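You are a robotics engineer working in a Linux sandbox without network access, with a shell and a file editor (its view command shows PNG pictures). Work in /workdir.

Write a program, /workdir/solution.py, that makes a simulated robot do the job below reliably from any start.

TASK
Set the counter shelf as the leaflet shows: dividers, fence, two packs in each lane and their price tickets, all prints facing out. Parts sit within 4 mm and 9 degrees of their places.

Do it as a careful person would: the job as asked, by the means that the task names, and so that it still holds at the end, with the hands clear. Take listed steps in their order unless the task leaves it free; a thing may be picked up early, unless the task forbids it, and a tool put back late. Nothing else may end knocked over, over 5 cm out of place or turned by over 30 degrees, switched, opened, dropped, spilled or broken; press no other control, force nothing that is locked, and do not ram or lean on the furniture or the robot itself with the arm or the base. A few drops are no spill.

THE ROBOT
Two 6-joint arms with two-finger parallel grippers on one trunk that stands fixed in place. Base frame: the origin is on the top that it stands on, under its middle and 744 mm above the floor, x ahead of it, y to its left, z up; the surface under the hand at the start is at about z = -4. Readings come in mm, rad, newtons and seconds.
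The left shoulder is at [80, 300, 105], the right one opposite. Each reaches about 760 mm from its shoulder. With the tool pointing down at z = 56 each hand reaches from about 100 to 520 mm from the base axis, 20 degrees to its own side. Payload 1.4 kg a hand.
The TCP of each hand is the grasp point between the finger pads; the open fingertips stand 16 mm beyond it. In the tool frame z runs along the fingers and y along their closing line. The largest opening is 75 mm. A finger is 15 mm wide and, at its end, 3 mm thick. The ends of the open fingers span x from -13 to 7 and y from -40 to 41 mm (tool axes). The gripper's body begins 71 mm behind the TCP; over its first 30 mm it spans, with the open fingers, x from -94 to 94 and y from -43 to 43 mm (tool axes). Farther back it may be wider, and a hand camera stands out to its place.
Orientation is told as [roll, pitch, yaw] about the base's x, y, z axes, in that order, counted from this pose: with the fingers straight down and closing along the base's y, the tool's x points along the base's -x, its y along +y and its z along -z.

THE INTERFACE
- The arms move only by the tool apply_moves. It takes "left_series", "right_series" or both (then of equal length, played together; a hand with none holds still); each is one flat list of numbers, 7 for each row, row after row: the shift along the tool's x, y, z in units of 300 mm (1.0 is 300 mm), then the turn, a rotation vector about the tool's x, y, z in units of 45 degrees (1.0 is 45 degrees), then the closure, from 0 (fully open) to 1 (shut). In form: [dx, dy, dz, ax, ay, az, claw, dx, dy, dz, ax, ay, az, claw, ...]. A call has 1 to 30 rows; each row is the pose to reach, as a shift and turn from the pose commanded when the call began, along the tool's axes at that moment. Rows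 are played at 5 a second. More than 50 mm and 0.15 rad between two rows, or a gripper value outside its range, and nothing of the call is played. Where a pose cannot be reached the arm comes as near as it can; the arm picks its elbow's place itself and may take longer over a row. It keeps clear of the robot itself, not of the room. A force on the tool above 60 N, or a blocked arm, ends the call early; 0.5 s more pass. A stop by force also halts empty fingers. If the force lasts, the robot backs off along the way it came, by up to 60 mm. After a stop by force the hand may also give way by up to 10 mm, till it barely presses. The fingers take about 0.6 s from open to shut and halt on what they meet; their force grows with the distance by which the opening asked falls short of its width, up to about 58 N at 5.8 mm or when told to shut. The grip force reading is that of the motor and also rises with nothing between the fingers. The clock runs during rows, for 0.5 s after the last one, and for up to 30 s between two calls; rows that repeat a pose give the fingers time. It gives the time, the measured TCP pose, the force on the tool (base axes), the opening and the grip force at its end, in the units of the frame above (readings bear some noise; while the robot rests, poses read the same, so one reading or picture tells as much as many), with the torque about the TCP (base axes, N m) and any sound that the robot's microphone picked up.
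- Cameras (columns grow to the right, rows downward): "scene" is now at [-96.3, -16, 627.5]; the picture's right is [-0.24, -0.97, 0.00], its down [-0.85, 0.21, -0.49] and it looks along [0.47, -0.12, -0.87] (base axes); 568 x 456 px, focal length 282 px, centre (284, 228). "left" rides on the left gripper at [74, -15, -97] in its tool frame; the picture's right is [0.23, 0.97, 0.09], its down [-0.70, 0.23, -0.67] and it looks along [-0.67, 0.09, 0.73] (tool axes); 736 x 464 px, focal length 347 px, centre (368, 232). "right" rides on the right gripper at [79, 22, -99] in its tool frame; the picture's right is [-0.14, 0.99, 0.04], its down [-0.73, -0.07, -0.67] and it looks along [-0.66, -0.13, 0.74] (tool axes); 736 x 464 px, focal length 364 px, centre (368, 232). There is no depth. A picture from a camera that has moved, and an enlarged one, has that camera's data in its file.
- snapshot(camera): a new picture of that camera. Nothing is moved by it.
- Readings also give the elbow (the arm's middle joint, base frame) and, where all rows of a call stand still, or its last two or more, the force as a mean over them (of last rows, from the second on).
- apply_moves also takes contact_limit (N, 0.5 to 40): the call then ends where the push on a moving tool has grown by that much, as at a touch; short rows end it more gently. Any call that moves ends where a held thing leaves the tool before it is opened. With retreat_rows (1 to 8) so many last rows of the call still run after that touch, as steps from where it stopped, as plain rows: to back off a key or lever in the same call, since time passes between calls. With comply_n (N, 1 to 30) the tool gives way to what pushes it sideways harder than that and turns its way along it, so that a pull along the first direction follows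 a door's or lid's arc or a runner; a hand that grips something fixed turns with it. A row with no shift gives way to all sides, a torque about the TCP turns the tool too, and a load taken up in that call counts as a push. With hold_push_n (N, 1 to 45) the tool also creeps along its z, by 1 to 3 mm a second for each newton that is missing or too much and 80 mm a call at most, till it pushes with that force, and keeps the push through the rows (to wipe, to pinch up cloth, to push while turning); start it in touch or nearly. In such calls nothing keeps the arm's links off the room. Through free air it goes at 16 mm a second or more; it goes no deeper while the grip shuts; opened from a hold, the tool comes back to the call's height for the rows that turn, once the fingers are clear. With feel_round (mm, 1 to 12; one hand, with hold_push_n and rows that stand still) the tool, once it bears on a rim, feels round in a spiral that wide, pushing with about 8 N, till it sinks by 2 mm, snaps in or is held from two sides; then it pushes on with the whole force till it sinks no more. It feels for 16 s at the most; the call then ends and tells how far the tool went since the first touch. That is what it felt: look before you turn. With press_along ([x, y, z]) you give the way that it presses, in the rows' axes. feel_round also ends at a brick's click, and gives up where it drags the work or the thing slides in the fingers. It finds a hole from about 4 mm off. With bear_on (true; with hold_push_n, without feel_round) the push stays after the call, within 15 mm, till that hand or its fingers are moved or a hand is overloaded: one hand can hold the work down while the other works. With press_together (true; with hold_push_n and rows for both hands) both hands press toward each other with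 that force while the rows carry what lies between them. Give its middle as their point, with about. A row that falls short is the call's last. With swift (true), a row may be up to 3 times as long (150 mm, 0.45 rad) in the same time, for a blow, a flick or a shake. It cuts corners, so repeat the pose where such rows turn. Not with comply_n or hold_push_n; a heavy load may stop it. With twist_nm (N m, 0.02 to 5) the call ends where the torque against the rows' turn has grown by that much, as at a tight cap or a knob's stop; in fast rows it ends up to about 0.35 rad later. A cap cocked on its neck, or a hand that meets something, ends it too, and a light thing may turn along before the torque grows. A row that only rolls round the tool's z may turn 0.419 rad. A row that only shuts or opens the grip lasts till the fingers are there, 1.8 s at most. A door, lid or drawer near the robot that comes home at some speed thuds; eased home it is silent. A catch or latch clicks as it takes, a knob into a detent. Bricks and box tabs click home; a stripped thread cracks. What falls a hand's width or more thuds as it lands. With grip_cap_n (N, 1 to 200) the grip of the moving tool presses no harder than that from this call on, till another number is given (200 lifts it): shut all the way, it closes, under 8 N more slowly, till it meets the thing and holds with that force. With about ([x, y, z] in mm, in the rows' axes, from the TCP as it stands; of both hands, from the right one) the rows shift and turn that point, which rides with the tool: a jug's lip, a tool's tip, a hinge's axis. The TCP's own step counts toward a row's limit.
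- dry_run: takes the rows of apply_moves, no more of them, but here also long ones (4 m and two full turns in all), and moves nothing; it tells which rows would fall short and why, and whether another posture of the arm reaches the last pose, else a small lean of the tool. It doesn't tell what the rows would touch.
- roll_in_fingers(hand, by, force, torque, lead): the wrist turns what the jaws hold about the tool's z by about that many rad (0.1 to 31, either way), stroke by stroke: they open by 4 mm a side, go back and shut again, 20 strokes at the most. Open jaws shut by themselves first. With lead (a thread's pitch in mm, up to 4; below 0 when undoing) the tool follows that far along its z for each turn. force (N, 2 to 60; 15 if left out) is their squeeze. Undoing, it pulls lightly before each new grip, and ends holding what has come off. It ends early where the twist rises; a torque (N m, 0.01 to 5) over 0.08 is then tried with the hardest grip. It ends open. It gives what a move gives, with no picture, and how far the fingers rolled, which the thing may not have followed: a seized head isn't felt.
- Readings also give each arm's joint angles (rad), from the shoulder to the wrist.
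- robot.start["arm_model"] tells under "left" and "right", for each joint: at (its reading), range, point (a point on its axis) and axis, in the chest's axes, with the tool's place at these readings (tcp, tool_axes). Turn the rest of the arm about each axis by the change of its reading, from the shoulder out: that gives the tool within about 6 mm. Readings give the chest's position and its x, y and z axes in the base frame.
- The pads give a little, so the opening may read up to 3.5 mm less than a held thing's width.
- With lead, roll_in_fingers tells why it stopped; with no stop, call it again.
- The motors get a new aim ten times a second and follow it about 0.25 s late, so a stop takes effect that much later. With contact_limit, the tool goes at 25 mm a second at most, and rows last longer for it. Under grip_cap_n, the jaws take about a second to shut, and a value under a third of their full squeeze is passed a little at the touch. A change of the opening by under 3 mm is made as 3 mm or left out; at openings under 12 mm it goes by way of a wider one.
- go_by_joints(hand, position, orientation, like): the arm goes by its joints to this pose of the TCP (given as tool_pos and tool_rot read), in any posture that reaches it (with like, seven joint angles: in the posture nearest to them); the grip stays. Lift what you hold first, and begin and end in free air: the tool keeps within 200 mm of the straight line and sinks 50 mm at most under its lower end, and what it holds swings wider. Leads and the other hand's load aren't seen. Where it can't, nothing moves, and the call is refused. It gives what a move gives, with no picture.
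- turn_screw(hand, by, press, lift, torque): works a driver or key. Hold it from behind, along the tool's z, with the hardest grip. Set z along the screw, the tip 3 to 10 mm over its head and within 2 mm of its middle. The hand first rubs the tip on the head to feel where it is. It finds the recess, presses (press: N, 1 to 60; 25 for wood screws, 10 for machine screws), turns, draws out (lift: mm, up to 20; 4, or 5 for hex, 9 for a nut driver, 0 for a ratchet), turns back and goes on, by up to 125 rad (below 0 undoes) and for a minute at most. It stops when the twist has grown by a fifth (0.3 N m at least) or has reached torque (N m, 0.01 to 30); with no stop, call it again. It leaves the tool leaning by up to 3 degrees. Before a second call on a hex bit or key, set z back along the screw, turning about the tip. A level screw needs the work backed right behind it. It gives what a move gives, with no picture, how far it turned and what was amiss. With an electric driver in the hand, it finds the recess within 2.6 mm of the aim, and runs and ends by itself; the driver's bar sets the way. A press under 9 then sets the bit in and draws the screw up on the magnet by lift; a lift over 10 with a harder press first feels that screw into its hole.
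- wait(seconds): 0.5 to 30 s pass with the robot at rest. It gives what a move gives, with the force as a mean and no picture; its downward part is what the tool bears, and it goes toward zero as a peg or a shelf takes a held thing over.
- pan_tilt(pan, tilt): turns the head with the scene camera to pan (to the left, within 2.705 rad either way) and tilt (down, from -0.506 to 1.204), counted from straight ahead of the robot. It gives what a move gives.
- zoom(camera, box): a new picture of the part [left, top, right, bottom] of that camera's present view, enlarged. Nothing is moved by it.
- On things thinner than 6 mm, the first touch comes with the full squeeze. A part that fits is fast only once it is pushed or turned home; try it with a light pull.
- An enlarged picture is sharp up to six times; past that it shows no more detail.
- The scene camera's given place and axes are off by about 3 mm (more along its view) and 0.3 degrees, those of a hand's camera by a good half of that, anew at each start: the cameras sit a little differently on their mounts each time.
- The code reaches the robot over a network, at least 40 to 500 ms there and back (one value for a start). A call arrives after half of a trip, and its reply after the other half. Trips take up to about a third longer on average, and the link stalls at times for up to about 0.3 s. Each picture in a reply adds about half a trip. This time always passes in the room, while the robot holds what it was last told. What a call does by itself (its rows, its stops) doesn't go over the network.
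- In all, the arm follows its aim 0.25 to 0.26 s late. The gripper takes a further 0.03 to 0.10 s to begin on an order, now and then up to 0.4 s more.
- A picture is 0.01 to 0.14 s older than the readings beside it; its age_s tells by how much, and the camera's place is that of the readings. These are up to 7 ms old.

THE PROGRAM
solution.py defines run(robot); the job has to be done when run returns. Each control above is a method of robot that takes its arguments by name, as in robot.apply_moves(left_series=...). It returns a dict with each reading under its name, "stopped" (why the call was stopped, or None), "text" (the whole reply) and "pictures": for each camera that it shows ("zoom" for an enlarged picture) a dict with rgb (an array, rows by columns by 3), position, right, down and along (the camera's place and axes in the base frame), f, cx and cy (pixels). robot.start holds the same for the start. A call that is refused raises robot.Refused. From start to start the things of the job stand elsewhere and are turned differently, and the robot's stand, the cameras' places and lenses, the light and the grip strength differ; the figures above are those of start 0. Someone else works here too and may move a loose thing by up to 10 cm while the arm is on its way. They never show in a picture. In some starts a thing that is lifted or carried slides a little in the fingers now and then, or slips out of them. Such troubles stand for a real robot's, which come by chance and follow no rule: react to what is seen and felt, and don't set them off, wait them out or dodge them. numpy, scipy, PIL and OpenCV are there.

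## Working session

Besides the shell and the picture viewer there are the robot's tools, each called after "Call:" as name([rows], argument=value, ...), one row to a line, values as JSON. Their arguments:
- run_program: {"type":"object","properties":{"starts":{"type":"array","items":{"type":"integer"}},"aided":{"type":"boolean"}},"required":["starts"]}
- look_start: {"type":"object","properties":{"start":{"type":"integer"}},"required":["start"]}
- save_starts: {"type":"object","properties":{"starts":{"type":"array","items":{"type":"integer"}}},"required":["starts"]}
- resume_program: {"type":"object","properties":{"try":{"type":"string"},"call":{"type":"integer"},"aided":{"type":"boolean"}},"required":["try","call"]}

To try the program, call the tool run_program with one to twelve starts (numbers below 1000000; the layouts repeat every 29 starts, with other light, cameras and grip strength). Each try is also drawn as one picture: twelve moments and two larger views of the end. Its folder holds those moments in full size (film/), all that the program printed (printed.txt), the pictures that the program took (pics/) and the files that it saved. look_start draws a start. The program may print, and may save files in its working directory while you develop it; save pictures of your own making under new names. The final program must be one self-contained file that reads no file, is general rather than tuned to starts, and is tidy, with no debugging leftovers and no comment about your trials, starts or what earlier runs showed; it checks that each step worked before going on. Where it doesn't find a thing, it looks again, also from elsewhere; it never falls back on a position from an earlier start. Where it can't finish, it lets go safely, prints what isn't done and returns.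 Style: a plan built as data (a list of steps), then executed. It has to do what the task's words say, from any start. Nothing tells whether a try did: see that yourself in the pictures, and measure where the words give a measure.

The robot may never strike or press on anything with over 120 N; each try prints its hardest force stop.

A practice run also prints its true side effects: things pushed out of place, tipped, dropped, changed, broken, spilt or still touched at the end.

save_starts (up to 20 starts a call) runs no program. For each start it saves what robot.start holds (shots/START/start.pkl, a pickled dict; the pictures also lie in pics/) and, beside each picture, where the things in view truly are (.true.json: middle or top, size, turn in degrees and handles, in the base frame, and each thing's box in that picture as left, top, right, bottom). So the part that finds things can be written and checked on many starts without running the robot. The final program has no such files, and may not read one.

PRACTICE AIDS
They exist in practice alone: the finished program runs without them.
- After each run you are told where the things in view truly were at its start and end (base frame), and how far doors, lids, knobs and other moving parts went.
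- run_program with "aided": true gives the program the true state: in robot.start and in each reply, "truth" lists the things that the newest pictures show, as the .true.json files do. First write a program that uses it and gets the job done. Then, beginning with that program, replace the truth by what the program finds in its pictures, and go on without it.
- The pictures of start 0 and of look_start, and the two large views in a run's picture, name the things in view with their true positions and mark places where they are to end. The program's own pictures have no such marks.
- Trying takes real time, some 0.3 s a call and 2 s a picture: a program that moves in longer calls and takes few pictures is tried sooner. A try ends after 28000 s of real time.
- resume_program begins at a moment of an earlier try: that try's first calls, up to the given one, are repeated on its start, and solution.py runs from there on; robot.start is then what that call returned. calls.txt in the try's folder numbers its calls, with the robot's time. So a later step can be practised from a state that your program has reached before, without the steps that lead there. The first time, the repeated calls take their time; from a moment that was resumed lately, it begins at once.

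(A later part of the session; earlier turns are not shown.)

```bash
cd /workdir && cat src/75_work.py src/80_job.py
```

```text
# ---------------------------------------------------------------------------
# Taking and placing
# ---------------------------------------------------------------------------

# The red and the orange packs are light cartons that dent easily. Below 8 N the fingers close unevenly.
GRIP_FORCE = {"red pack": 8.2, "orange pack": 8.2, "pack": 12, "divider": 35, "fence": 45, "ticket": 30}
WEIGHT = {"pack": 0.9, "divider": 0.2, "fence": 0.4, "ticket": 0.1}
# From this height on a part is so far in its slot that it slides home when it is let go.
SLIDES_HOME = {"divider": 6.0, "fence": 6.5, "ticket": 3.5}
# Where to aim, along and across a part, at each try to set it down.
AIMS = np.array([(0, 0, 0), (0, 0, 0), (0, 1.2, 0), (0, -1.2, 0), (1.8, 0, 0), (-1.8, 0, 0)])


class Worker(Scout):
    """Carries out moves."""

    def __init__(self, robot):
        super().__init__(robot)
        self.move = None
        self.way_out = None  # the shift that frees the hand, while it is among things

    @property
    def is_holding(self):
        return any(arm.part for arm in self.rig.arms)

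    def postures(self, site):
        postures = site.postures(self.move.arm, self.move.grip, margin=0.02, lean=0.1)
        if postures is None:
            raise Setback(f"the {self.move.arm.hand} arm can't reach")
        return postures

    def open_to(self, opening):
        part = self.move.part
        self.rig.open_to(self.move.arm, opening, GRIP_FORCE.get(str(part), GRIP_FORCE[part.kind]))

    def open_at(self, site):
        """Open the fingers as far as the room at this site allows."""
        arm, width = self.move.arm, self.move.grip.width
        space = Room(self.world, arm, [self.move.part]).gaps(self.postures(site)[:2], width + LEAST_PLAY)[:, 1].min()
        self.open_to(width + np.clip(space + LEAST_PLAY / 2, LEAST_PLAY, MOST_PLAY))

    def fingers_hold(self):
        arm, width = self.move.arm, self.move.grip.width
        return arm.grip_force > 1.5 and max(1.5, width - 6) < arm.opening < width + 3

    def find_again(self, spread):
        """Check that the part to be taken is where the move has it."""
        arm, part, planned = self.move.arm, self.move.part, self.move.part.at
        view = self.look(arm)
        if (not self.refit(part, [view], spread)
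                and self.refit(part, [view, self.scene_view_of(part, planned)], spread) is False):
            self.world.lose(part)
            raise Setback(f"the {part} is not where it was")
        self.world.note_facing(view, [part])
        if gap(planned, part.at)[1] > 1:
            raise Setback(f"the {part} faces the other way")

    def take(self, move):
        """Go to a part, close in on it by the hand's camera, grip it and lift it clear."""
        arm, part, grip = move.arm, move.part, move.grip
        self.move = move
        self.arrive(arm, self.postures(move.source)[1])
        self.open_at(move.source)
        self.find_again(3.5)
        self.way_out, aim = move.source.way_out(grip), grip.tool @ move.source.slant
        for shift, across in ((move.source.way_out(grip, 6), 2), (0 * UP, 1.3)):
            for _ in range(3):
                self.rig.settle(arm, self.line(arm, shifted(part.at @ aim, shift), FINGERTIP, 4))
                self.find_again(1.5)
                off = np.abs((inverse(arm.tool()) @ shifted(part.at @ aim, shift))[:3, 3]) / (3, across, 2.5)
                if off.max() < 1:
                    break
            if off.max() > 3:
                raise Setback(f"the fingers don't get round the {part}")
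        self.close_on_part()
        tool = arm.tool()
        self.rig.settle(arm, self.line(arm, shifted(tool, move.source.entry), self.foot, 3))
        self.rig.follow(arm, self.line(arm, shifted(tool, move.source.hover), self.foot, 8))
        self.way_out = None

    def close_on_part(self):
        """The fingers bring the part into their middle plane, and leave it as it lies in that plane."""
        arm, part, planned = self.move.arm, self.move.part, inverse(self.move.grip.tool)
        seen = inverse(arm.tool()) @ part.at
        if part.kind == "pack":
            self.open_to(self.move.grip.width + 3)  # from close by, the fingers meet the carton softly
        self.open_to(0)
        self.world.put(part, None)
        if not self.fingers_hold():
            self.open_at(self.move.source)
            raise Setback(f"the fingers missed the {part}")
        swing = vector_of(seen[:3, :3] @ planned[:3, :3].T)[1]
        arm.hold(part, pose(seen[:3, 3] * (1, 0, 1), rot_y(swing) @ planned[:3, :3]))
        self.rig.bear(arm, WEIGHT[part.kind])

    @property
    def foot(self):
        """The middle of the held part's underside, in the tool's frame."""
        return apply(self.move.arm.held(), -UP * self.move.part.half[2])

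    def scene_view_of(self, part, at):
        return self.world.balance(self.rig.close_view(part.body(at).grown(70)))

    def views_at(self, site):
        """The hand's view and the scene camera's view of a site."""
        if site.seat is None:
            return [self.look(self.move.arm), self.scene_view_of(self.move.part, site.at)]
        scene = self.world.balance(self.watch_shelf())
        return [self.look_at_shelf(self.move.arm), scene]

    def check_hold(self):
        """Measure where the held part is."""
        arm, views = self.move.arm, self.views_at(self.move.target)
        verdicts = arm.watch_part(*views, bodies(self.world.known))
        if not self.fingers_hold() or (False in verdicts and True not in verdicts):
            raise Setback(f"the {arm.part} is not seen in the fingers")

    def goal(self, shift):
        """The pose of the tool that has the held part so far from its target."""
        site = self.move.target
        at = site.at if site.seat is None else self.world.shelf.at @ site.seat
        return shifted(at @ inverse(self.move.arm.held()), shift)

    def misses(self, shift):
        """How far each corner of the held part's foot is off this goal: along, across and up."""
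        arm = self.move.arm
        corners = apply(arm.held(), SIGNS[::2] * arm.part.half)
        return (apply(arm.tool(), corners) - apply(self.goal(shift), corners)) @ self.move.target.at[:3, :3]

    def glide_to(self, shift):
        """Bring the held part so far from its target. Returns how far above that the hand stays."""
        return self.rig.glide(self.move.arm, self.line(self.move.arm, self.goal(shift), self.foot, 2.5))[2]

    def line_up(self, aside):
        arm, site = self.move.arm, self.move.target
        for _ in range(4):
            self.rig.settle(arm, self.line(arm, self.goal(site.entry + aside), self.foot, 4))
            self.check_hold()
            if np.all(np.abs(self.misses(site.entry + aside)) < ((1.3, 1.0, 4) if site.slotted else (2, 2, 5))):
                break
        self.way_out = site.entry

    def lower(self, aside, *depths):
        """Lower the held part till it bears, to each of these depths below its target in turn."""
        start = self.move.target.entry[2]
        for height in (*np.linspace(start, -depths[0], 2 + int(start / 11))[1:-1], *np.negative(depths)):
            lag = self.glide_to(height * UP + aside)
            if lag > 6 or (self.move.target.slotted and height + lag < 1.5):
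                break
        return height + lag

    def push_into_slot(self, aside):
        self.lower(aside, 1, 4)
        self.check_hold()
        return self.misses(0 * UP)[:, 2].max() < SLIDES_HOME[self.move.part.kind]

    def stand_on_table(self, aside):
        height = self.lower(aside, 1, 5, 9, 13)
        self.glide_to(height * UP + aside)
        return height < 10

    def stand_in_lane(self, aside):
        if self.lower(aside, -2) > 7:
            return False
        shift = aside + 2 * UP
        for _ in range(2):
            self.check_hold()
            for _ in range(5):
                off = self.move.target.at[:3, :3] @ self.misses(1.2 * UP).mean(axis=0)
                if np.linalg.norm(off[:2]) < 1 and off[2] < 2:
                    break
                shift = shift - 0.4 * off.clip(-2, 2)
                self.glide_to(shift)
        return np.all(np.abs(self.misses(0 * UP).mean(axis=0)) < (2, 2, 4.5))

    def leave(self, move):
        """Carry the held part to the move's target, set it down there, let go and see that it stays."""
        site, self.move = move.target, move
        set_down = self.push_into_slot if site.slotted else self.stand_on_table if site.seat is None else self.stand_in_lane
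        self.arrive(move.arm, self.postures(site)[3])
        self.check_hold()
        for aside in AIMS @ site.at[:3, :3].T:
            self.line_up(aside)
            if set_down(aside):
                return self.let_go()
        raise Setback(f"the {move.part} doesn't go into its place")

    def let_go(self):
        world, arm, part, site = self.world, self.move.arm, self.move.part, self.move.target
        tool, spread = arm.tool(), 0.7 if site.slotted else 1.5
        guesses = [self.goal(0 * UP) @ arm.held()] + site.slotted * [tool @ arm.held()]
        self.open_at(site)
        self.rig.unload(arm)
        world.put(part, guesses[0])
        self.way_out = None
        self.rig.glide(arm, self.line(arm, shifted(tool, site.way_out(self.move.grip)), FINGERTIP, 3))
        views = self.views_at(site)
        if not self.refit(part, views, spread, guesses):
            views = [self.inspect(part), self.scene_view_of(part, part.at)]
            if self.refit(part, views, spread, guesses) is False:
                world.put(part, None)
                raise Setback(f"the {part} didn't stay where it was put")
        world.note_facing(views[0], [part])

    def lay_down(self):
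        """Lower the held part till it bears on whatever is below, let go and withdraw."""
        arm = self.move.arm
        tool, part = arm.tool(), arm.part
        for depth in np.arange(10, tool[2, 3] - TABLE, 10):
            if self.rig.glide(arm, self.line(arm, shifted(tool, -UP * depth), FINGERTIP, 3))[2] > 6:
                break
        part.last = arm.tool() @ arm.held()
        self.open_to(self.move.grip.width + LEAST_PLAY)
        self.rig.unload(arm)
        self.rig.glide(arm, self.line(arm, shifted(arm.tool(), UP * 45), FINGERTIP, 3))

    def back_off(self):
        """After a setback, see whether the part is still held, and draw the hand out from among the things."""
        if self.move is None:
            return
        arm, way, self.way_out = self.move.arm, self.way_out, None
        self.move.part.failed_grips.append(self.move.grip)
        if arm.part and not self.fingers_hold():
            print(f"The {arm.part} has slipped out of the fingers.")
            arm.part.last = arm.tool() @ arm.held()
            self.rig.unload(arm)
        with suppress(Setback):
            if way is not None:
                self.rig.glide(arm, self.line(arm, shifted(arm.tool(), way), FINGERTIP, 3))


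# ---------------------------------------------------------------------------
# The plan
# ---------------------------------------------------------------------------

# How far off its place a part may seem: distance and angle, with room for the cameras' errors.
TOLERANCE = (3.0, math.radians(6))


@dataclass(eq=False)
class Step:
    """One part to be put at (x, y) of the shelf, turned by yaw."""
    stage: str
    kind: str
    colour: str
    x: float
    y: float
    yaw: float = 0.0

    def __str__(self):
        return f"{self.colour or ''} {self.kind}".strip()

    def seat(self, part):
        """The part's pose in the shelf's frame."""
        return pose(np.array([self.x, self.y, SEAT_LEVEL]) * part.scale + UP * part.half[2], rot_z(self.yaw))

    def met_by(self, part):
        return str(part) == str(self) and part.seat is not None and any(
            np.all(np.less(gap(part.seat @ turn, self.seat(part)), TOLERANCE)) for turn in part.likenesses)

    def is_done(self, world):
        return any(map(self.met_by, world.parts))


def build_plan(lanes):
    """The leaflet's steps. In each row the low packs go first, so that the fingers find room beside the others."""
    lane_x = {colour: (lane - 1.5) * LANE_PITCH for lane, colour in enumerate(lanes)}
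    plan = [Step("dividers", "divider", None, x, DIVIDER_Y, math.pi / 2) for x in (-LANE_PITCH, 0, LANE_PITCH)]
    plan += [Step("fence", "fence", None, 0, FENCE_Y)]
    for stage, y in (("back row", BACK_ROW_Y), ("front row", FRONT_ROW_Y)):
        plan += [Step(stage, "pack", colour, lane_x[colour], y) for colour in sorted(lanes, key=PACK_HEIGHT.get)]
    return plan + [Step("tickets", "ticket", colour, lane_x[colour], TICKET_Y) for colour in lanes]


def advance(worker, step, plan):
    """Make one move toward the step's end."""
    world, arms = worker.world, worker.rig.arms
    worker.watch_shelf()
    if worker.is_holding:
        move = choose_move(world, arms, [worker.move.part], step.seat(worker.move.part), worker.move)
        if move is None:
            raise Setback(f"no way is found to set the {step} down")
        return worker.leave(move)
    worker.watch_loose_parts()
    for part in world.missing:
        if part.last is not None:
            worker.hunt(part)
    parts = [part for part in world.parts if str(part) == str(step) and not any(each.met_by(part) for each in plan)]
    if all(part.at is None for part in parts) or world.missing != worker.given_up:
        worker.survey()
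    parts = [part for part in parts if part.at is not None]
    if not parts:
        raise Setback(f"no {step} is to be seen")
    for part in parts:
        worker.check_facing(part)
    move = choose_next_move(world, arms, parts, step.seat(parts[0]))
    if move is None:
        raise Setback(f"no way is found to bring the {step} to its place")
    if move.arm.sightings < ENOUGH_SIGHTINGS:
        return worker.calibrate(move.arm)
    worker.take(move)
    worker.watch_shelf()
    return worker.leave(move)


def put_aside(worker):
    """Stand the held part on a free spot of the table."""
    move = choose_way_aside(worker.world, worker.move.part, worker.move.present_hold(worker.world))
    if move is None:
        raise Setback(f"no spot is found for the {worker.move.part}")
    worker.leave(move)


def persist(worker, is_done, action, *arguments):
    """Repeat an action till its end is reached, or it has met too many setbacks."""
    setbacks = 0
    for _ in range(12):
        if is_done() or setbacks >= 5:
            break
        try:
            action(*arguments)
        except Setback as setback:
            print(f"Setback: {setback}.")
            setbacks += 1
            worker.back_off()
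    return is_done()


def work_at(worker, step, plan):
    """Returns whether the hands are free afterwards."""
    persist(worker, lambda: step.is_done(worker.world), advance, worker, step, plan)
    return any(persist(worker, lambda: not worker.is_holding, action, worker) for action in (put_aside, Worker.lay_down))


def carry_out(worker, stage, plan):
    """Do a stage's steps and check them; what is amiss gets another turn. Returns whether the hands are free."""
    for _ in range(3):
        if all(step.is_done(worker.world) for step in stage):
            break
        if not all(work_at(worker, step, plan) for step in stage):
            return False
        with suppress(Setback):
            worker.review()
    return True


def run(robot):
    worker = Worker(robot)
    world = worker.world
    for arm in worker.rig.arms:
        with suppress(Setback):
            worker.rig.wake(arm)
    if not persist(worker, lambda: world.lanes, worker.survey):
        print("Not done: the shelf and its leaflet were not found, so nothing was moved.")
        return
    plan = build_plan(world.lanes)
    stages = [list(stage) for _, stage in itertools.groupby(plan, key=lambda step: step.stage)]
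    for stage in 2 * stages:  # the second round mends what a later step has disturbed
        if not carry_out(worker, stage, plan):
            break
    with suppress(Setback):
        worker.park()
    undone = [f"{step} ({step.stage})" for step in plan if not step.is_done(world)]
    print(f"Not done: {', '.join(undone)}." if undone else "The shelf is set as the leaflet shows.")
```

```bash
cd /workdir && cat src/45_world.py src/50_arm.py src/74_scout.py
```

```text
# ---------------------------------------------------------------------------
# What is known of the table
# ---------------------------------------------------------------------------

# The least merit of a find, and between which distances from the shelf it is looked for.
SOUGHT = {"pack": (0.6, 0, 700), "sign": (0.25, 320, 800), "fence": (0.45, 0, 500), "divider": (0.55, 0, 480),
          "ticket": (0.55, 0, 500)}
CLUTTER_CELLS, CLUTTER_HEIGHT, RACK_LENGTH = 10, 45.0, 130.0


class World:
    def __init__(self):
        self.shelf, self.leaflet, self.sign, self.lanes = Thing("shelf"), Thing("leaflet"), Thing("sign"), None
        self.parts = [Thing("divider") for _ in range(3)] + [Thing("fence")]
        self.parts += [Thing(kind, colour) for kind in ("pack", "pack", "ticket") for colour in COLOURS]
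        self.walls = self.clutter = Boxes()
        self.bare, self.taken, self.racks = (np.zeros(GRID.shape[:2], bool) for _ in range(3))

    @property
    def known(self):
        return [thing for thing in (self.shelf, self.leaflet, self.sign, *self.parts) if thing.at is not None]

    @property
    def missing(self):
        return [part for part in self.parts if part.at is None]

    @property
    def loose(self):
        return [part for part in self.parts if part.at is not None and part.seat is None]

    @property
    def loose_plates(self):
        return [part for part in self.loose if part.kind != "pack"]

    def scenery(self, things):
        """The edges of these things as one shape, with all known things to hide them."""
        rows, count = [], 0
        for thing in things:
            rows.append(thing.shape.placed_rows(thing.at, thing.scale))
            rows[-1][:, 12] += count * (rows[-1][:, 12] >= 0)
            count += len(thing.shape.body)
        return Shape(bodies(things) + bodies(self.known, things), np.vstack(rows))

    def balance(self, view):
        """Set the view's white by the table."""
        points = level(TABLE, 10)[10:32, 25:80].reshape(-1, 3)
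        view.balance(points[view.sees(points, bodies(self.parts))])
        return view

    def move_shelf(self, at):
        self.shelf.at = at
        for part in self.parts:
            if part.seat is not None:
                part.at = at @ part.seat

    def seat_of(self, at):
        """This pose in the shelf's frame, or None if it lies outside the shelf."""
        seat = inverse(self.shelf.at) @ at
        return seat if np.all(np.abs(seat[:2, 3]) < self.shelf.half[:2]) else None

    def put(self, part, at):
        """Note where a part rests; with None, that it is in a hand or lost."""
        part.last, part.at, part.seat = part.at, at, None if at is None else self.seat_of(at)

    def lose(self, part):
        """Note that a part is not where it was thought to be."""
        part.not_at.append(part.at)
        self.put(part, None)

    def free_poses(self, part, rest, shunned):
        """Poses in which the part can rest so on bare table, each with the space that is left round it."""
        half = np.abs(rest) @ part.half
        free = ndimage.binary_closing(self.bare, iterations=2) & ~self.taken
        free &= ~shadow(bodies(self.known, [part]) + self.clutter + shunned, TABLE)
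        space = CELL * ndimage.distance_transform_edt(free)
        spots, out = GRID[::8, ::8][space[::8, ::8] > 10], []
        outline = np.array([(x, y, 0) for x in np.linspace(-1, 1, 9) for y in (-1, 1)]) * half
        for turn in map(rot_z, np.arange(12) * math.pi / 6):
            cells = (spots[:, None] + (outline @ turn.T)[:, :2] - GRID[0, 0]) / CELL
            left = ndimage.map_coordinates(space, cells.transpose(2, 0, 1), order=0).min(axis=1)
            good, left, chosen = spots[left > 10], left[left > 10], set()
            stretch = [np.abs(np.linalg.norm(good - base[:2], axis=1) - 300) for base in ARM_BASE.values()]
            for awkward in (*stretch, np.maximum(*stretch)):
                order = np.argsort(awkward / 100 + 25 / left)
                chosen.update(order[apart(good[order], 60, 8)])
            out += [(pose((*good[k], TABLE + half[2]), turn @ rest), left[k]) for k in chosen]
        return out

    def take_in_fixtures(self, view, overview):
        """Find the shelf, the leaflet and the walls, as far as they are not known."""
        if not self.lanes:
            fit = find_shelf(view, self.shelf)
            if fit:
                self.move_shelf(fit.at)
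                for thing in (self.shelf, *self.parts):
                    thing.scale = fit.scale
        if self.shelf.at is not None and not self.lanes:
            leaflet, self.lanes = find_leaflet(view, overview, self.shelf)
            if leaflet:
                self.leaflet = leaflet
                self.walls = find_walls(overview, leaflet, bodies(self.known))

    def take_in_parts(self, view):
        """Find in this view what is missing, and note which way the parts face and where the table is bare."""
        wanted, distance = self.missing, np.linalg.norm(GRID - self.shelf.at[:2, 3], axis=-1)
        for kind, (least, near, far) in SOUGHT.items():
            region = ~shadow(self.walls, TABLE) & (distance >= near) & (distance < far)
            self.seek(view, kind, least, region)
            fellows = [plate for plate in self.loose_plates if plate.kind == kind]
            self.seek(view, kind, least, shadow(bodies(fellows).grown(90), TABLE) if fellows else region)
        self.note_facing(view, wanted)
        self.note_table(view)

    def take_in_fallen(self, part, at):
        """Note a part that was found with any face up."""
        if at[2, 2] < -0.7:
            at = at @ HEADSTAND
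        if np.linalg.norm(lean_of(at)) < 0.08:
            at = pose(at[:3, 3], rot_of(lean_of(at)) @ at[:3, :3])
        self.put(part, at)
        self.taken &= self.racks | ~shadow(part.body().grown(30), TABLE)
        self.note_clutter()

    def seek(self, view, kind, least, region):
        wanted = [each for each in (self.sign, *self.parts) if each.kind == kind and each.at is None]
        foot = TABLE + RACK_FLOOR * self.shelf.scale * (kind != "pack")
        finds = [(*find, colour) for colour, thing in {each.colour: each for each in wanted}.items()
                 for find in find_parts(view, thing, foot, self.known, region)]
        for merit, hue, at, colour in sorted(finds, key=lambda find: -find[0]):
            thing = next((each for each in wanted if each.colour == colour and each.at is None), None)
            if thing and merit - 0.25 * self.doubts(thing, at) > least and self.could_be(thing, at, hue):
                for plate in self.loose_plates if kind == "pack" else ():
                    if plate.body().clearance(thing.body(at), 9)[0] < 1:
                        plate.at = plate.hue = None
                thing.at, thing.hue, thing.front = at, hue, 0.0

    def doubts(self, thing, at):
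        """How much speaks against a find: that it was wrong before, or that it isn't in the rack of its kind."""
        strays = any(plate.kind == thing.kind and gap(plate.at, at)[0] > RACK_LENGTH for plate in self.loose_plates)
        return strays + sum(gap(wrong, at)[0] < 10 for wrong in thing.not_at)

    def could_be(self, thing, at, hue):
        """Whether there is room for the thing here, and its hue goes with those of its kind."""
        for other in self.parts:
            if thing.colour and other.kind == thing.kind and other.hue is not None:
                order = np.sign(COLOURS.index(thing.colour) - COLOURS.index(other.colour))
                if order * (hue - other.hue) < 6 if order else abs(hue - other.hue) > 9:
                    return False
        others = bodies(self.known, self.loose_plates if thing.kind == "pack" else ())
        return thing.body(at).clearance(others + self.walls, 9)[0] > (4 if thing.kind == "divider" else -4)

    def note_facing(self, view, parts):
        for part in parts:
            if part.kind in PRINTED_BANDS and part.at is not None:
                blockers = bodies(self.known, [part])
                part.top += Face(view, part, blockers).top_evidence()
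                if part.top < 0:
                    self.put(part, part.at @ HEADSTAND)
                    part.top, part.front = -part.top, 0.0
                part.front += Face(view, part, blockers).front_evidence()
                if part.front < 0:
                    self.put(part, part.at @ HALF_TURN)
                    part.front = -part.front

    def note_table(self, view):
        points = level(TABLE + 10)
        hidden = shadow(bodies(self.known).grown(6) + view.blockers, TABLE + 10, view.eye)
        seen = view.shows(points) & ~hidden & ~shadow(self.walls.grown(25), TABLE) & (GRID[..., 0] > 40)
        seen &= np.linalg.norm(GRID - view.eye[:2], axis=-1) < 1.6 * view.eye[2]
        _, saturation, brightness = view.tint(points)
        self.taken |= seen & ndimage.binary_opening((saturation > 0.3) | (brightness < 0.3))
        self.bare |= seen & (saturation < 0.2) & (ndimage.morphological_gradient(brightness, 2) < 0.1)
        self.bare |= shadow(bodies(part for part in self.parts if part.kind == "pack").grown(8), TABLE)
        self.racks |= shadow(bodies(self.loose_plates).grown(60), TABLE)
        self.note_clutter()

    def note_clutter(self):
        """Stand boxes wherever something unknown is on the table."""
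        tiles = [mask.reshape(-1, CLUTTER_CELLS, mask.shape[1] // CLUTTER_CELLS, CLUTTER_CELLS).mean(axis=(1, 3))
                 for mask in (self.taken, self.racks)]
        side = CELL * CLUTTER_CELLS
        self.clutter = joined(boxes([(x, x + side), (y, y + side), (TABLE, TABLE + height)]) for (x, y), height in zip(
            GRID[::CLUTTER_CELLS, ::CLUTTER_CELLS][tiles[0] > 0.1],
            np.where(tiles[1] > 0, RACK_TOP * self.shelf.scale, CLUTTER_HEIGHT)[tiles[0] > 0.1]))


# ---------------------------------------------------------------------------
# An arm, and where it truly is
# ---------------------------------------------------------------------------

# Expected errors: joint zeros (6), sag of shoulder and elbow (2), place (3), lean (2) and scale of the stand.
# Then shifts and turns: of the camera on its bracket, of the tool as it is just now, and of a held part.
ERROR_SPREAD = np.repeat([0.03, 0.006, 7.0, 0.004, 0.008, 1.3, 0.003, 1.8, 0.005, 0], [6, 2, 3, 2, 1, 3, 3, 3, 3, 6])
BRACKET, PASSING, SLIDE = slice(14, 20), slice(20, 26), slice(26, 32)
# How a part may have shifted and turned between the fingers, in the tool's axes.
SLIDING = np.r_[np.zeros(26), 1.0, 0.3, 1.0, 0.003, 0.02, 0.003]
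# Where else to look for it: how far it may have dropped and swung.
SLIDE_DROPS, SLIDE_SWINGS = (0, 5, 11), (0, -0.12, 0.12, -0.24, 0.24)


def nudge(change):
    return pose(change[:3], rot_of(change[3:]))


class Arm:
    """Maps between postures as read and poses in the world, and learns that map from pictures (a Kalman filter)."""

    def __init__(self, hand, mount, is_allowed):
        self.hand, self.mount, self.base = hand, mount, ARM_BASE[hand]
        self.is_allowed = is_allowed  # tells whether the robot lets an arm take a posture
        self.q = self.opening = self.grip_force = None
        self.part = self.grasp = None  # what the hand holds, and its pose in the tool's frame when it was taken
        self.forget()

    def forget(self):
        self.errors, self.covariance, self.sightings = 0 * ERROR_SPREAD, np.diag(ERROR_SPREAD ** 2), 0

    def arrive(self, q):
        """The farther the arm has gone, the less is left of the tool's passing error."""
        kept = np.ones_like(self.errors)
        kept[PASSING] = 0.96 * math.exp(-way_length([q if self.q is None else self.q, q]) / 600)
        self.q, self.errors = q, kept * self.errors
        self.covariance = np.outer(kept, kept) * self.covariance + np.diag((1 - kept ** 2) * ERROR_SPREAD ** 2)

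    def hold(self, part, grasp=None):
        self.part, self.grasp = part, grasp
        self.errors[SLIDE] = self.covariance[SLIDE] = self.covariance[:, SLIDE] = 0
        self.covariance += np.diag(0.8 * SLIDING) ** 2

    @staticmethod
    def bend(q, errors):
        upper, fore = math.sin(q[1]), math.sin(q[1] + q[2] - FOREARM_BEND)
        return errors[:6] + (0, errors[6] * (upper + 0.7 * fore), errors[7] * fore, 0, 0, 0)

    def tool(self, q=None, errors=None):
        q, errors = self.q if q is None else q, self.errors if errors is None else errors
        tool, lean, passing = forward(self.hand, q + self.bend(q, errors)), rot_of((*errors[11:13], 0)), errors[PASSING]
        position = self.base + errors[8:11] + passing[:3] + (1 + errors[13]) * lean @ (tool[:3, 3] - self.base)
        return pose(position, rot_of(passing[3:]) @ lean @ tool[:3, :3])

    def camera(self, q=None, errors=None):
        return self.tool(q, errors) @ self.mount @ nudge((self.errors if errors is None else errors)[BRACKET])

    def held(self, errors=None):
        """The held part's pose in the tool's frame."""
        return nudge((self.errors if errors is None else errors)[SLIDE]) @ self.grasp

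    def load(self):
        return self.part.body(self.held()) if self.part else Boxes()

    def reach(self, tool, margin=0.0):
        """The posture that brings the tool to this pose, or None."""
        errors, passing, lean = self.errors, self.errors[PASSING], rot_of((*self.errors[11:13], 0))
        position = self.base + lean.T @ (tool[:3, 3] - self.base - errors[8:11] - passing[:3]) / (1 + errors[13])
        bent = posture(self.hand, pose(position, lean.T @ rot_of(-passing[3:]) @ tool[:3, :3]), -0.2)
        if bent is None:
            return None
        q = bent - self.bend(bent - errors[:6], errors)
        return q if min((np.minimum(q, bent) - Q_LOW).min(), (Q_HIGH - np.maximum(q, bent)).min()) >= margin else None

    def reach_leaning(self, tool, pivot, most, margin=0.03):
        """As reach, but the tool may lean outward about the pivot, by as little as will do."""
        across = unit(np.cross(tool[:3, 3] - self.base, UP))
        for lean in np.arange(0, most + 1e-6, 0.025):
            q = self.reach(pose(pivot, rot_of(lean * across)) @ pose(-pivot) @ tool, margin)
            if q is not None:
                return q
        return None

    def rates(self, seems, pivot):
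        """How a pose that depends on the errors shifts, and turns about the pivot, with each of them."""
        undo, steps = inverse(seems(self.errors)), np.maximum(0.01 * ERROR_SPREAD, 1e-4)
        moves = np.array([seems(self.errors + step) @ undo for step in np.diag(steps)])
        return np.hstack([moves[:, :3] @ (*pivot, 1) - pivot, moves[:, (2, 0, 1), (1, 2, 0)]]).T / steps

    def doubt(self, q):
        """The variance of the TCP's place in this posture, as the hand's camera would judge it."""
        rates = self.rates(lambda errors: self.camera(q, errors), self.tool(q)[:3, 3])[:3]
        return np.trace(rates @ self.covariance @ rates.T)

    def learn(self, view, shape, scale, seems, noise, blockers):
< truncated lines 284-310 >
...) @ self.held(errors)

        def in_hand(errors):
            return hand_view.at @ inverse(self.camera(None, errors)) @ in_scene(errors)

        errors, covariance, outcomes = self.errors, self.covariance, []
        down = -self.tool()[2, :3] * (1, 0, 1)
        for slid, drop, swing in ((False, 0, 0), *itertools.product([True], SLIDE_DROPS, SLIDE_SWINGS)):
            self.errors, self.covariance = errors.copy(), covariance + np.diag((2.5 if slid else 0.3) * SLIDING) ** 2
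            self.errors[SLIDE] += (*drop * down, 0, swing, 0)
            fits = [self.learn(view, self.part.shape, self.part.scale, seems, noise, blockers)
                    for view, seems, noise in ((hand_view, in_hand, 0.3), (scene_view, in_scene, 0.6))]
            support = (sum(fit.support * fit.seen for fit in fits) + 10 - 6 * slid) / (sum(fit.seen for fit in fits) + 20)
            rarity = 0.02 * slid + 0.002 * np.linalg.norm((self.errors - errors)[SLIDE] / SLIDING[SLIDE])
            outcomes.append((support - rarity, self.errors, self.covariance, fits))
        _, self.errors, self.covariance, fits = max(outcomes, key=lambda each: each[0])
        return [fit.verdict for fit in fits]


# ---------------------------------------------------------------------------
# Going about and looking round
# ---------------------------------------------------------------------------

ENOUGH_SIGHTINGS, SURE = 5, 0.7
# The share of a part's edges that must show for it to be taken as seen.
LEAST_SUPPORT = {"pack": 0.6, "ticket": 0.55, "fence": 0.45, "divider": 0.3}


class Scout:
    """Moves the arms through free air, and keeps what is known of the table up to date."""

    def __init__(self, robot):
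        self.rig, self.world = Rig(robot), World()
        self.random = np.random.default_rng(0)
        self.unseen = np.ones(GRID[::10, ::10].shape[:2])
        self.given_up = []  # the parts that the last survey didn't find

    def go(self, arm, goal, margin=24.0):
        """Take one arm to a posture; the other one is parked first."""
        for other in self.rig.arms:
            if other is not arm and goal is not PARKED and way_length([other.q, PARKED]) > 40:
                self.go(other, PARKED)
        route = Room(self.world, arm).route(arm.q, goal, arm.opening, arm.load(), margin)
        if route is None:
            raise Setback(f"the {arm.hand} arm finds no free way")
        self.rig.travel(arm, route)

    def arrive(self, arm, goal):
        """Go to a posture among the things. If the shelf looks amiss from there, make way for the scene camera."""
        self.go(arm, goal)
        self.watch_shelf()
        shelf, blockers = self.world.shelf, bodies(self.world.parts) + arm.load().placed(arm.tool()).grown(2.5)
        fit = Fit([self.look(arm)], shelf.shape, shelf.at, shelf.scale, freedom((1, 1, 1)), blockers=blockers).refine()
        if fit.seen > 100 and fit.support < 0.5:
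            self.park()
            self.watch_shelf()
            self.go(arm, goal)

    def park(self):
        for arm in self.rig.arms:
            self.go(arm, PARKED)

    def line(self, arm, goal, pivot, step):
        """Postures on the straight way of the tool to a pose. Out of reach, it leans about the pivot (tool frame)."""
        start, postures = arm.tool(), []
        distance, angle = gap(start, goal)
        for share in np.linspace(0, 1, 2 + int(max(distance, 150 * angle) / step))[1:]:
            tool = between(start @ pose(pivot), goal @ pose(pivot), share)
            postures.append(arm.reach_leaning(tool @ pose(-pivot), tool[:3, 3], 0.4, 0.03))
        if any(q is None for q in postures):
            raise Setback(f"the {arm.hand} arm can't reach")
        return postures

    def survey(self):
        """Find whatever is missing: with the scene camera, and then with the hands' cameras."""
        world = self.world
        self.park()
        for aside in (PARKED, STRETCHED):
            if aside is PARKED or world.missing:
                for arm in self.rig.arms:
                    self.rig.travel(arm, [arm.q, aside])
                view = world.balance(self.rig.sharp_overview())
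                world.take_in_fixtures(view, self.rig.overview())
                if world.lanes:
                    self.take_in(view, 0.1)
        for arm in self.rig.arms:
            self.rig.travel(arm, [arm.q, PARKED])
        if not world.lanes:
            raise Setback("the shelf or its leaflet is not to be seen")
        for _ in range(6):
            if world.missing:
                self.search()
        self.given_up = world.missing

    def take_in(self, view, left):
        self.world.take_in_parts(view)
        points = level(TABLE + 40, 10)
        self.unseen[view.sees(points.reshape(-1, 3), bodies(self.world.known)).reshape(self.unseen.shape)] *= left

    def search(self):
        """Look with a hand's camera where a missing part is likeliest to be."""
        world, points = self.world, level(TABLE + 40, 10)
        weights = self.unseen * np.exp(-(np.linalg.norm(points - world.shelf.at[:3, 3], axis=-1) / 330) ** 2)
        if any(part.kind != "pack" for part in world.missing):
            weights *= 1 + 30 * world.racks[::10, ::10]
        weights[shadow(bodies((world.shelf, world.leaflet)) + world.walls, TABLE)[::10, ::10]] = 0
        weights[points[..., 0] < -60] = 0
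        points, weights = points[weights > 0.02 * weights.max()], weights[weights > 0.02 * weights.max()]
        blockers = bodies(world.known)

        def merit(view):
            return weights @ (view.sees(points, blockers, 30) & (np.linalg.norm(points - view.eye, axis=1) < 420))

        self.take_in(self.look(self.go_to_lookout(merit)), 0.05)

    def hunt(self, part):
        """Look for a lost part round where it was last, from more and more sides, till two finds agree."""
        world, spot, finds = self.world, np.array([*part.last[:2, 3], TABLE + 20]), []
        part.last, part.front, part.top = None, 0.0, 0.0
        self.park()
        views = [world.balance(self.rig.close_view(Boxes(spot, np.eye(3), (BOUNCE, BOUNCE, 20))))]
        for _ in range(5):
            points = part.body(finds).grown(8).corners()[0] if finds else self.random.normal(spot, (80, 80, 0), (60, 3))
            views.append(self.look_anew(points, views))
            merit, at = find_anyhow(views, part, world.known, spot, finds)
            if merit > (0.55 if part.shape.faint else 0.42) and finds and gap(finds[0], at)[0] < 6:
                world.take_in_fallen(part, at)
                break
            finds = [at] if merit > 0.3 else []
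        for other in world.loose:
            if gap(other.at, pose(spot))[0] < BOUNCE:
                self.refit(other, views, 1.5)
        for view in views:
            world.note_facing(view, [part])

    def look_anew(self, points, views):
        """A hand's view of these points, from a side from which the earlier views haven't shown them."""
        blockers = bodies(self.world.known)
        earlier = [(unit(view.eye - points), view.sees(points, blockers)) for view in views]

        def merit(view):
            sights = view.eye - points
            news = np.prod([np.where(seen, np.linalg.norm(unit(sights) - sight, axis=1).clip(max=0.8), 1)
                            for sight, seen in earlier], axis=0)
            return np.mean(view.sees(points, blockers, 40) * news / np.linalg.norm(sights, axis=1))

        return self.look(self.go_to_lookout(merit))

    def lookouts(self, arm, merit):
        """Postures with the hand well above everything, the best first, each with its merit."""
        out = []
        for q in self.random.uniform((-2, -0.6, 0.9, 0.7, -0.5, -1.9), (2, 0.7, 1.9, 1.45, 0.5, 1.9), (1200, 6)):
            tool = arm.tool(q)
            if 180 < tool[2, 3] < 280 and tool[2, 2] < -0.6:
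                fingers = fingers_body(arm.opening).placed(tool)
                out.append((merit(View(self.rig.pictures[arm.hand], arm.camera(q), POLE + fingers)), q))
        room, margin = Room(self.world, arm), 35 if arm.sightings else 59
        return ((value, q) for value, q in sorted(out, key=lambda each: -each[0])
                if np.all(room.gaps([q], arm.opening) >= (0, margin, margin - 3, 40, 10)))

    def go_to_lookout(self, merit):
        """Take the arm that can have the best view to where it has it. Returns that arm."""
        _, q, arm = max(((*next(self.lookouts(arm, merit), (-1, READY)), arm) for arm in self.rig.arms),
                        key=lambda each: each[0])
        self.calibrate(arm)
        self.go(arm, q)
        return arm

    def calibrate(self, arm):
        """Let an arm learn where it truly is, by looking at the known things from varied postures."""
        points = self.world.scenery(self.world.known).rows[::12, :3]

        def merit(view):
            return np.sum(view.shows(points, 50) / np.linalg.norm(points - view.eye, axis=1).clip(330) ** 2)

        for _ in range(3 * ENOUGH_SIGHTINGS):
            sightings = arm.sightings
            if sightings >= ENOUGH_SIGHTINGS:
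                return
            good = [q for _, q in itertools.islice(self.lookouts(arm, merit), 1 + 10 * sightings)] or [READY]
            self.go(arm, max(good, key=arm.doubt), 30 if sightings else 50)
            self.watch_shelf()
            self.look(arm)
            if arm.sightings == sightings < 3:
                arm.forget()
        raise Setback(f"the {arm.hand} arm can't tell where it is")

    def look(self, arm):
        """The hand's view, set right by the known things in it."""
        view, world = self.rig.hand_view(arm), self.world
        things = [thing for thing in world.known if arm.sightings < ENOUGH_SIGHTINGS or thing is not world.leaflet]
        arm.locate(view, world.scenery(things), 1.5)
        return world.balance(view)

    def look_at_shelf(self, arm):
        """The hand's view, set right by the shelf above all."""
        view, world = self.look(arm), self.world
        slotted = [part for part in world.parts if part.seat is not None and part.kind != "pack"]
        if arm.locate(view, world.scenery([world.shelf, *slotted]), 0.3) is False:
            raise Setback("the hand's camera doesn't find the shelf")
        return view

    def watch_shelf(self):
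        """Follow the shelf with the scene camera, whose view is returned."""
        world, shelf, before = self.world, self.world.shelf, self.world.shelf.at
        blockers = bodies(world.parts) + joined(arm.load().placed(arm.tool()) for arm in self.rig.arms)

        def fit_from(at, spread):
            return Fit([view], shelf.shape, at, shelf.scale, spread * freedom((1, 1, 0), (0, 0, 0.005)),
                       blockers=blockers.grown(1.5)).search(500, 2)

        view = self.rig.close_view(shelf.body().grown(10))
        fit = fit_from(before, 2)
        if fit.seen > 150 and fit.support < 0.65:
            view = world.balance(self.rig.close_view(shelf.body().grown(90)))
            guesses = [before @ pose((x, 0, 0)) for x in (0, -LANE_PITCH, LANE_PITCH)]
            fit = max((fit_from(at, 4) for at in guesses + header_guesses(view, shelf, shelf.scale)),
                      key=lambda each: (each.support - 0.3) * each.seen)
            if fit.support < 0.5:
                raise Setback("the scene camera doesn't find the shelf")
        if fit.seen > 150:
            world.move_shelf(fit.at)
        distance, angle = gap(before, shelf.at)
        if distance + 140 * angle > 5:
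            raise Setback("the shelf has been moved")
        return view

    def watch_loose_parts(self):
        """Note as missing the coloured parts that the scene camera no longer sees where they stood."""
        view = self.world.balance(self.rig.overview())
        for part in self.world.loose:
            blockers = bodies(self.world.known, [part])
            if (part.kind == "pack" and view.sees(part.body().corners()[0, 1::2], blockers).all()
                    and paint(view, part, part.at, blockers, 6)[0] < 0.5):
                self.world.put(part, None)

    def refit(self, part, views, spread, guesses=()):
        """Correct a resting part's pose by these views. Returns whether they show it there; None if they can't."""
        blockers, fits = bodies(self.world.known, [part]), []
        rise = 0.3 + spread / 2 * (part.seat is None)
        loose = freedom((spread, spread, rise), (0.005, 0.005, spread / 2 / part.half[0]))
        if np.linalg.norm(lean_of(part.at)) > 0.06:
            loose = tumbling(part, part.at, 0.7 * spread)
        for width, at in itertools.product((1, 3), guesses or [part.at]):
            if width == 1 or max(fit.support for fit in fits) < LEAST_SUPPORT[part.kind] + 0.1:
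                fits.append(Fit(views, part.shape, at, part.scale, loose * (width, width, 1, 1, 1, width),
                                blockers=blockers).search(800 * width, 3))
                fits[-1].support -= 0.04 * (width - 1)
        fit = max(fits, key=lambda each: each.merit)
        if fit.verdict is None:
            return None
        if fit.support < LEAST_SUPPORT[part.kind] or all(paint(view, part, fit.at, blockers, 6)[0] < 0.5 for view in views):
            return False
        self.world.put(part, fit.at)
        return True

    def inspect(self, part):
        """A hand's view from where one of the part's faces is seen best."""
        corners = apply(part.at, SIGNS[1::2] * part.half * (1, 1, 0.3 if part.top > SURE else -0.6))
        blockers = bodies(self.world.known, [part])

        def merit(view):
            eye = apply(inverse(part.at), view.eye)
            return view.sees(corners, blockers, 40).mean() ** 3 * abs(eye[1]) / (eye @ eye)

        return self.look(self.go_to_lookout(merit))

    def check_facing(self, part):
        """Make sure which side of a part is its front, and which its top."""
        for _ in range(4):
            unsure = [each for each in self.world.loose if each.kind in PRINTED_BANDS and min(each.front, each.top) < SURE]
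            if part in unsure:
                view = self.inspect(part)
                self.world.note_facing(view, [each for each in unsure if self.refit(each, [view], 1.5)])

    def review(self):
        """Measure anew where the parts in the shelf are, from above and with the scene camera."""
        world, shelf = self.world, self.world.shelf
        points, blockers = apply(shelf.at, shelf.shape.rows[::12, :3] * shelf.scale), bodies(world.known).grown(-1)

        def merit(view):
            return view.sees(points, blockers, 20).mean() ** 2 / np.linalg.norm(view.eye - shelf.at[:3, 3])

        views = [self.look_at_shelf(self.go_to_lookout(merit))]
        self.park()
        views.append(world.balance(self.watch_shelf()))
        for part in world.parts:
            if part.seat is not None:
                self.refit(part, views, 2.0 if part.kind == "pack" else 0.5)
```

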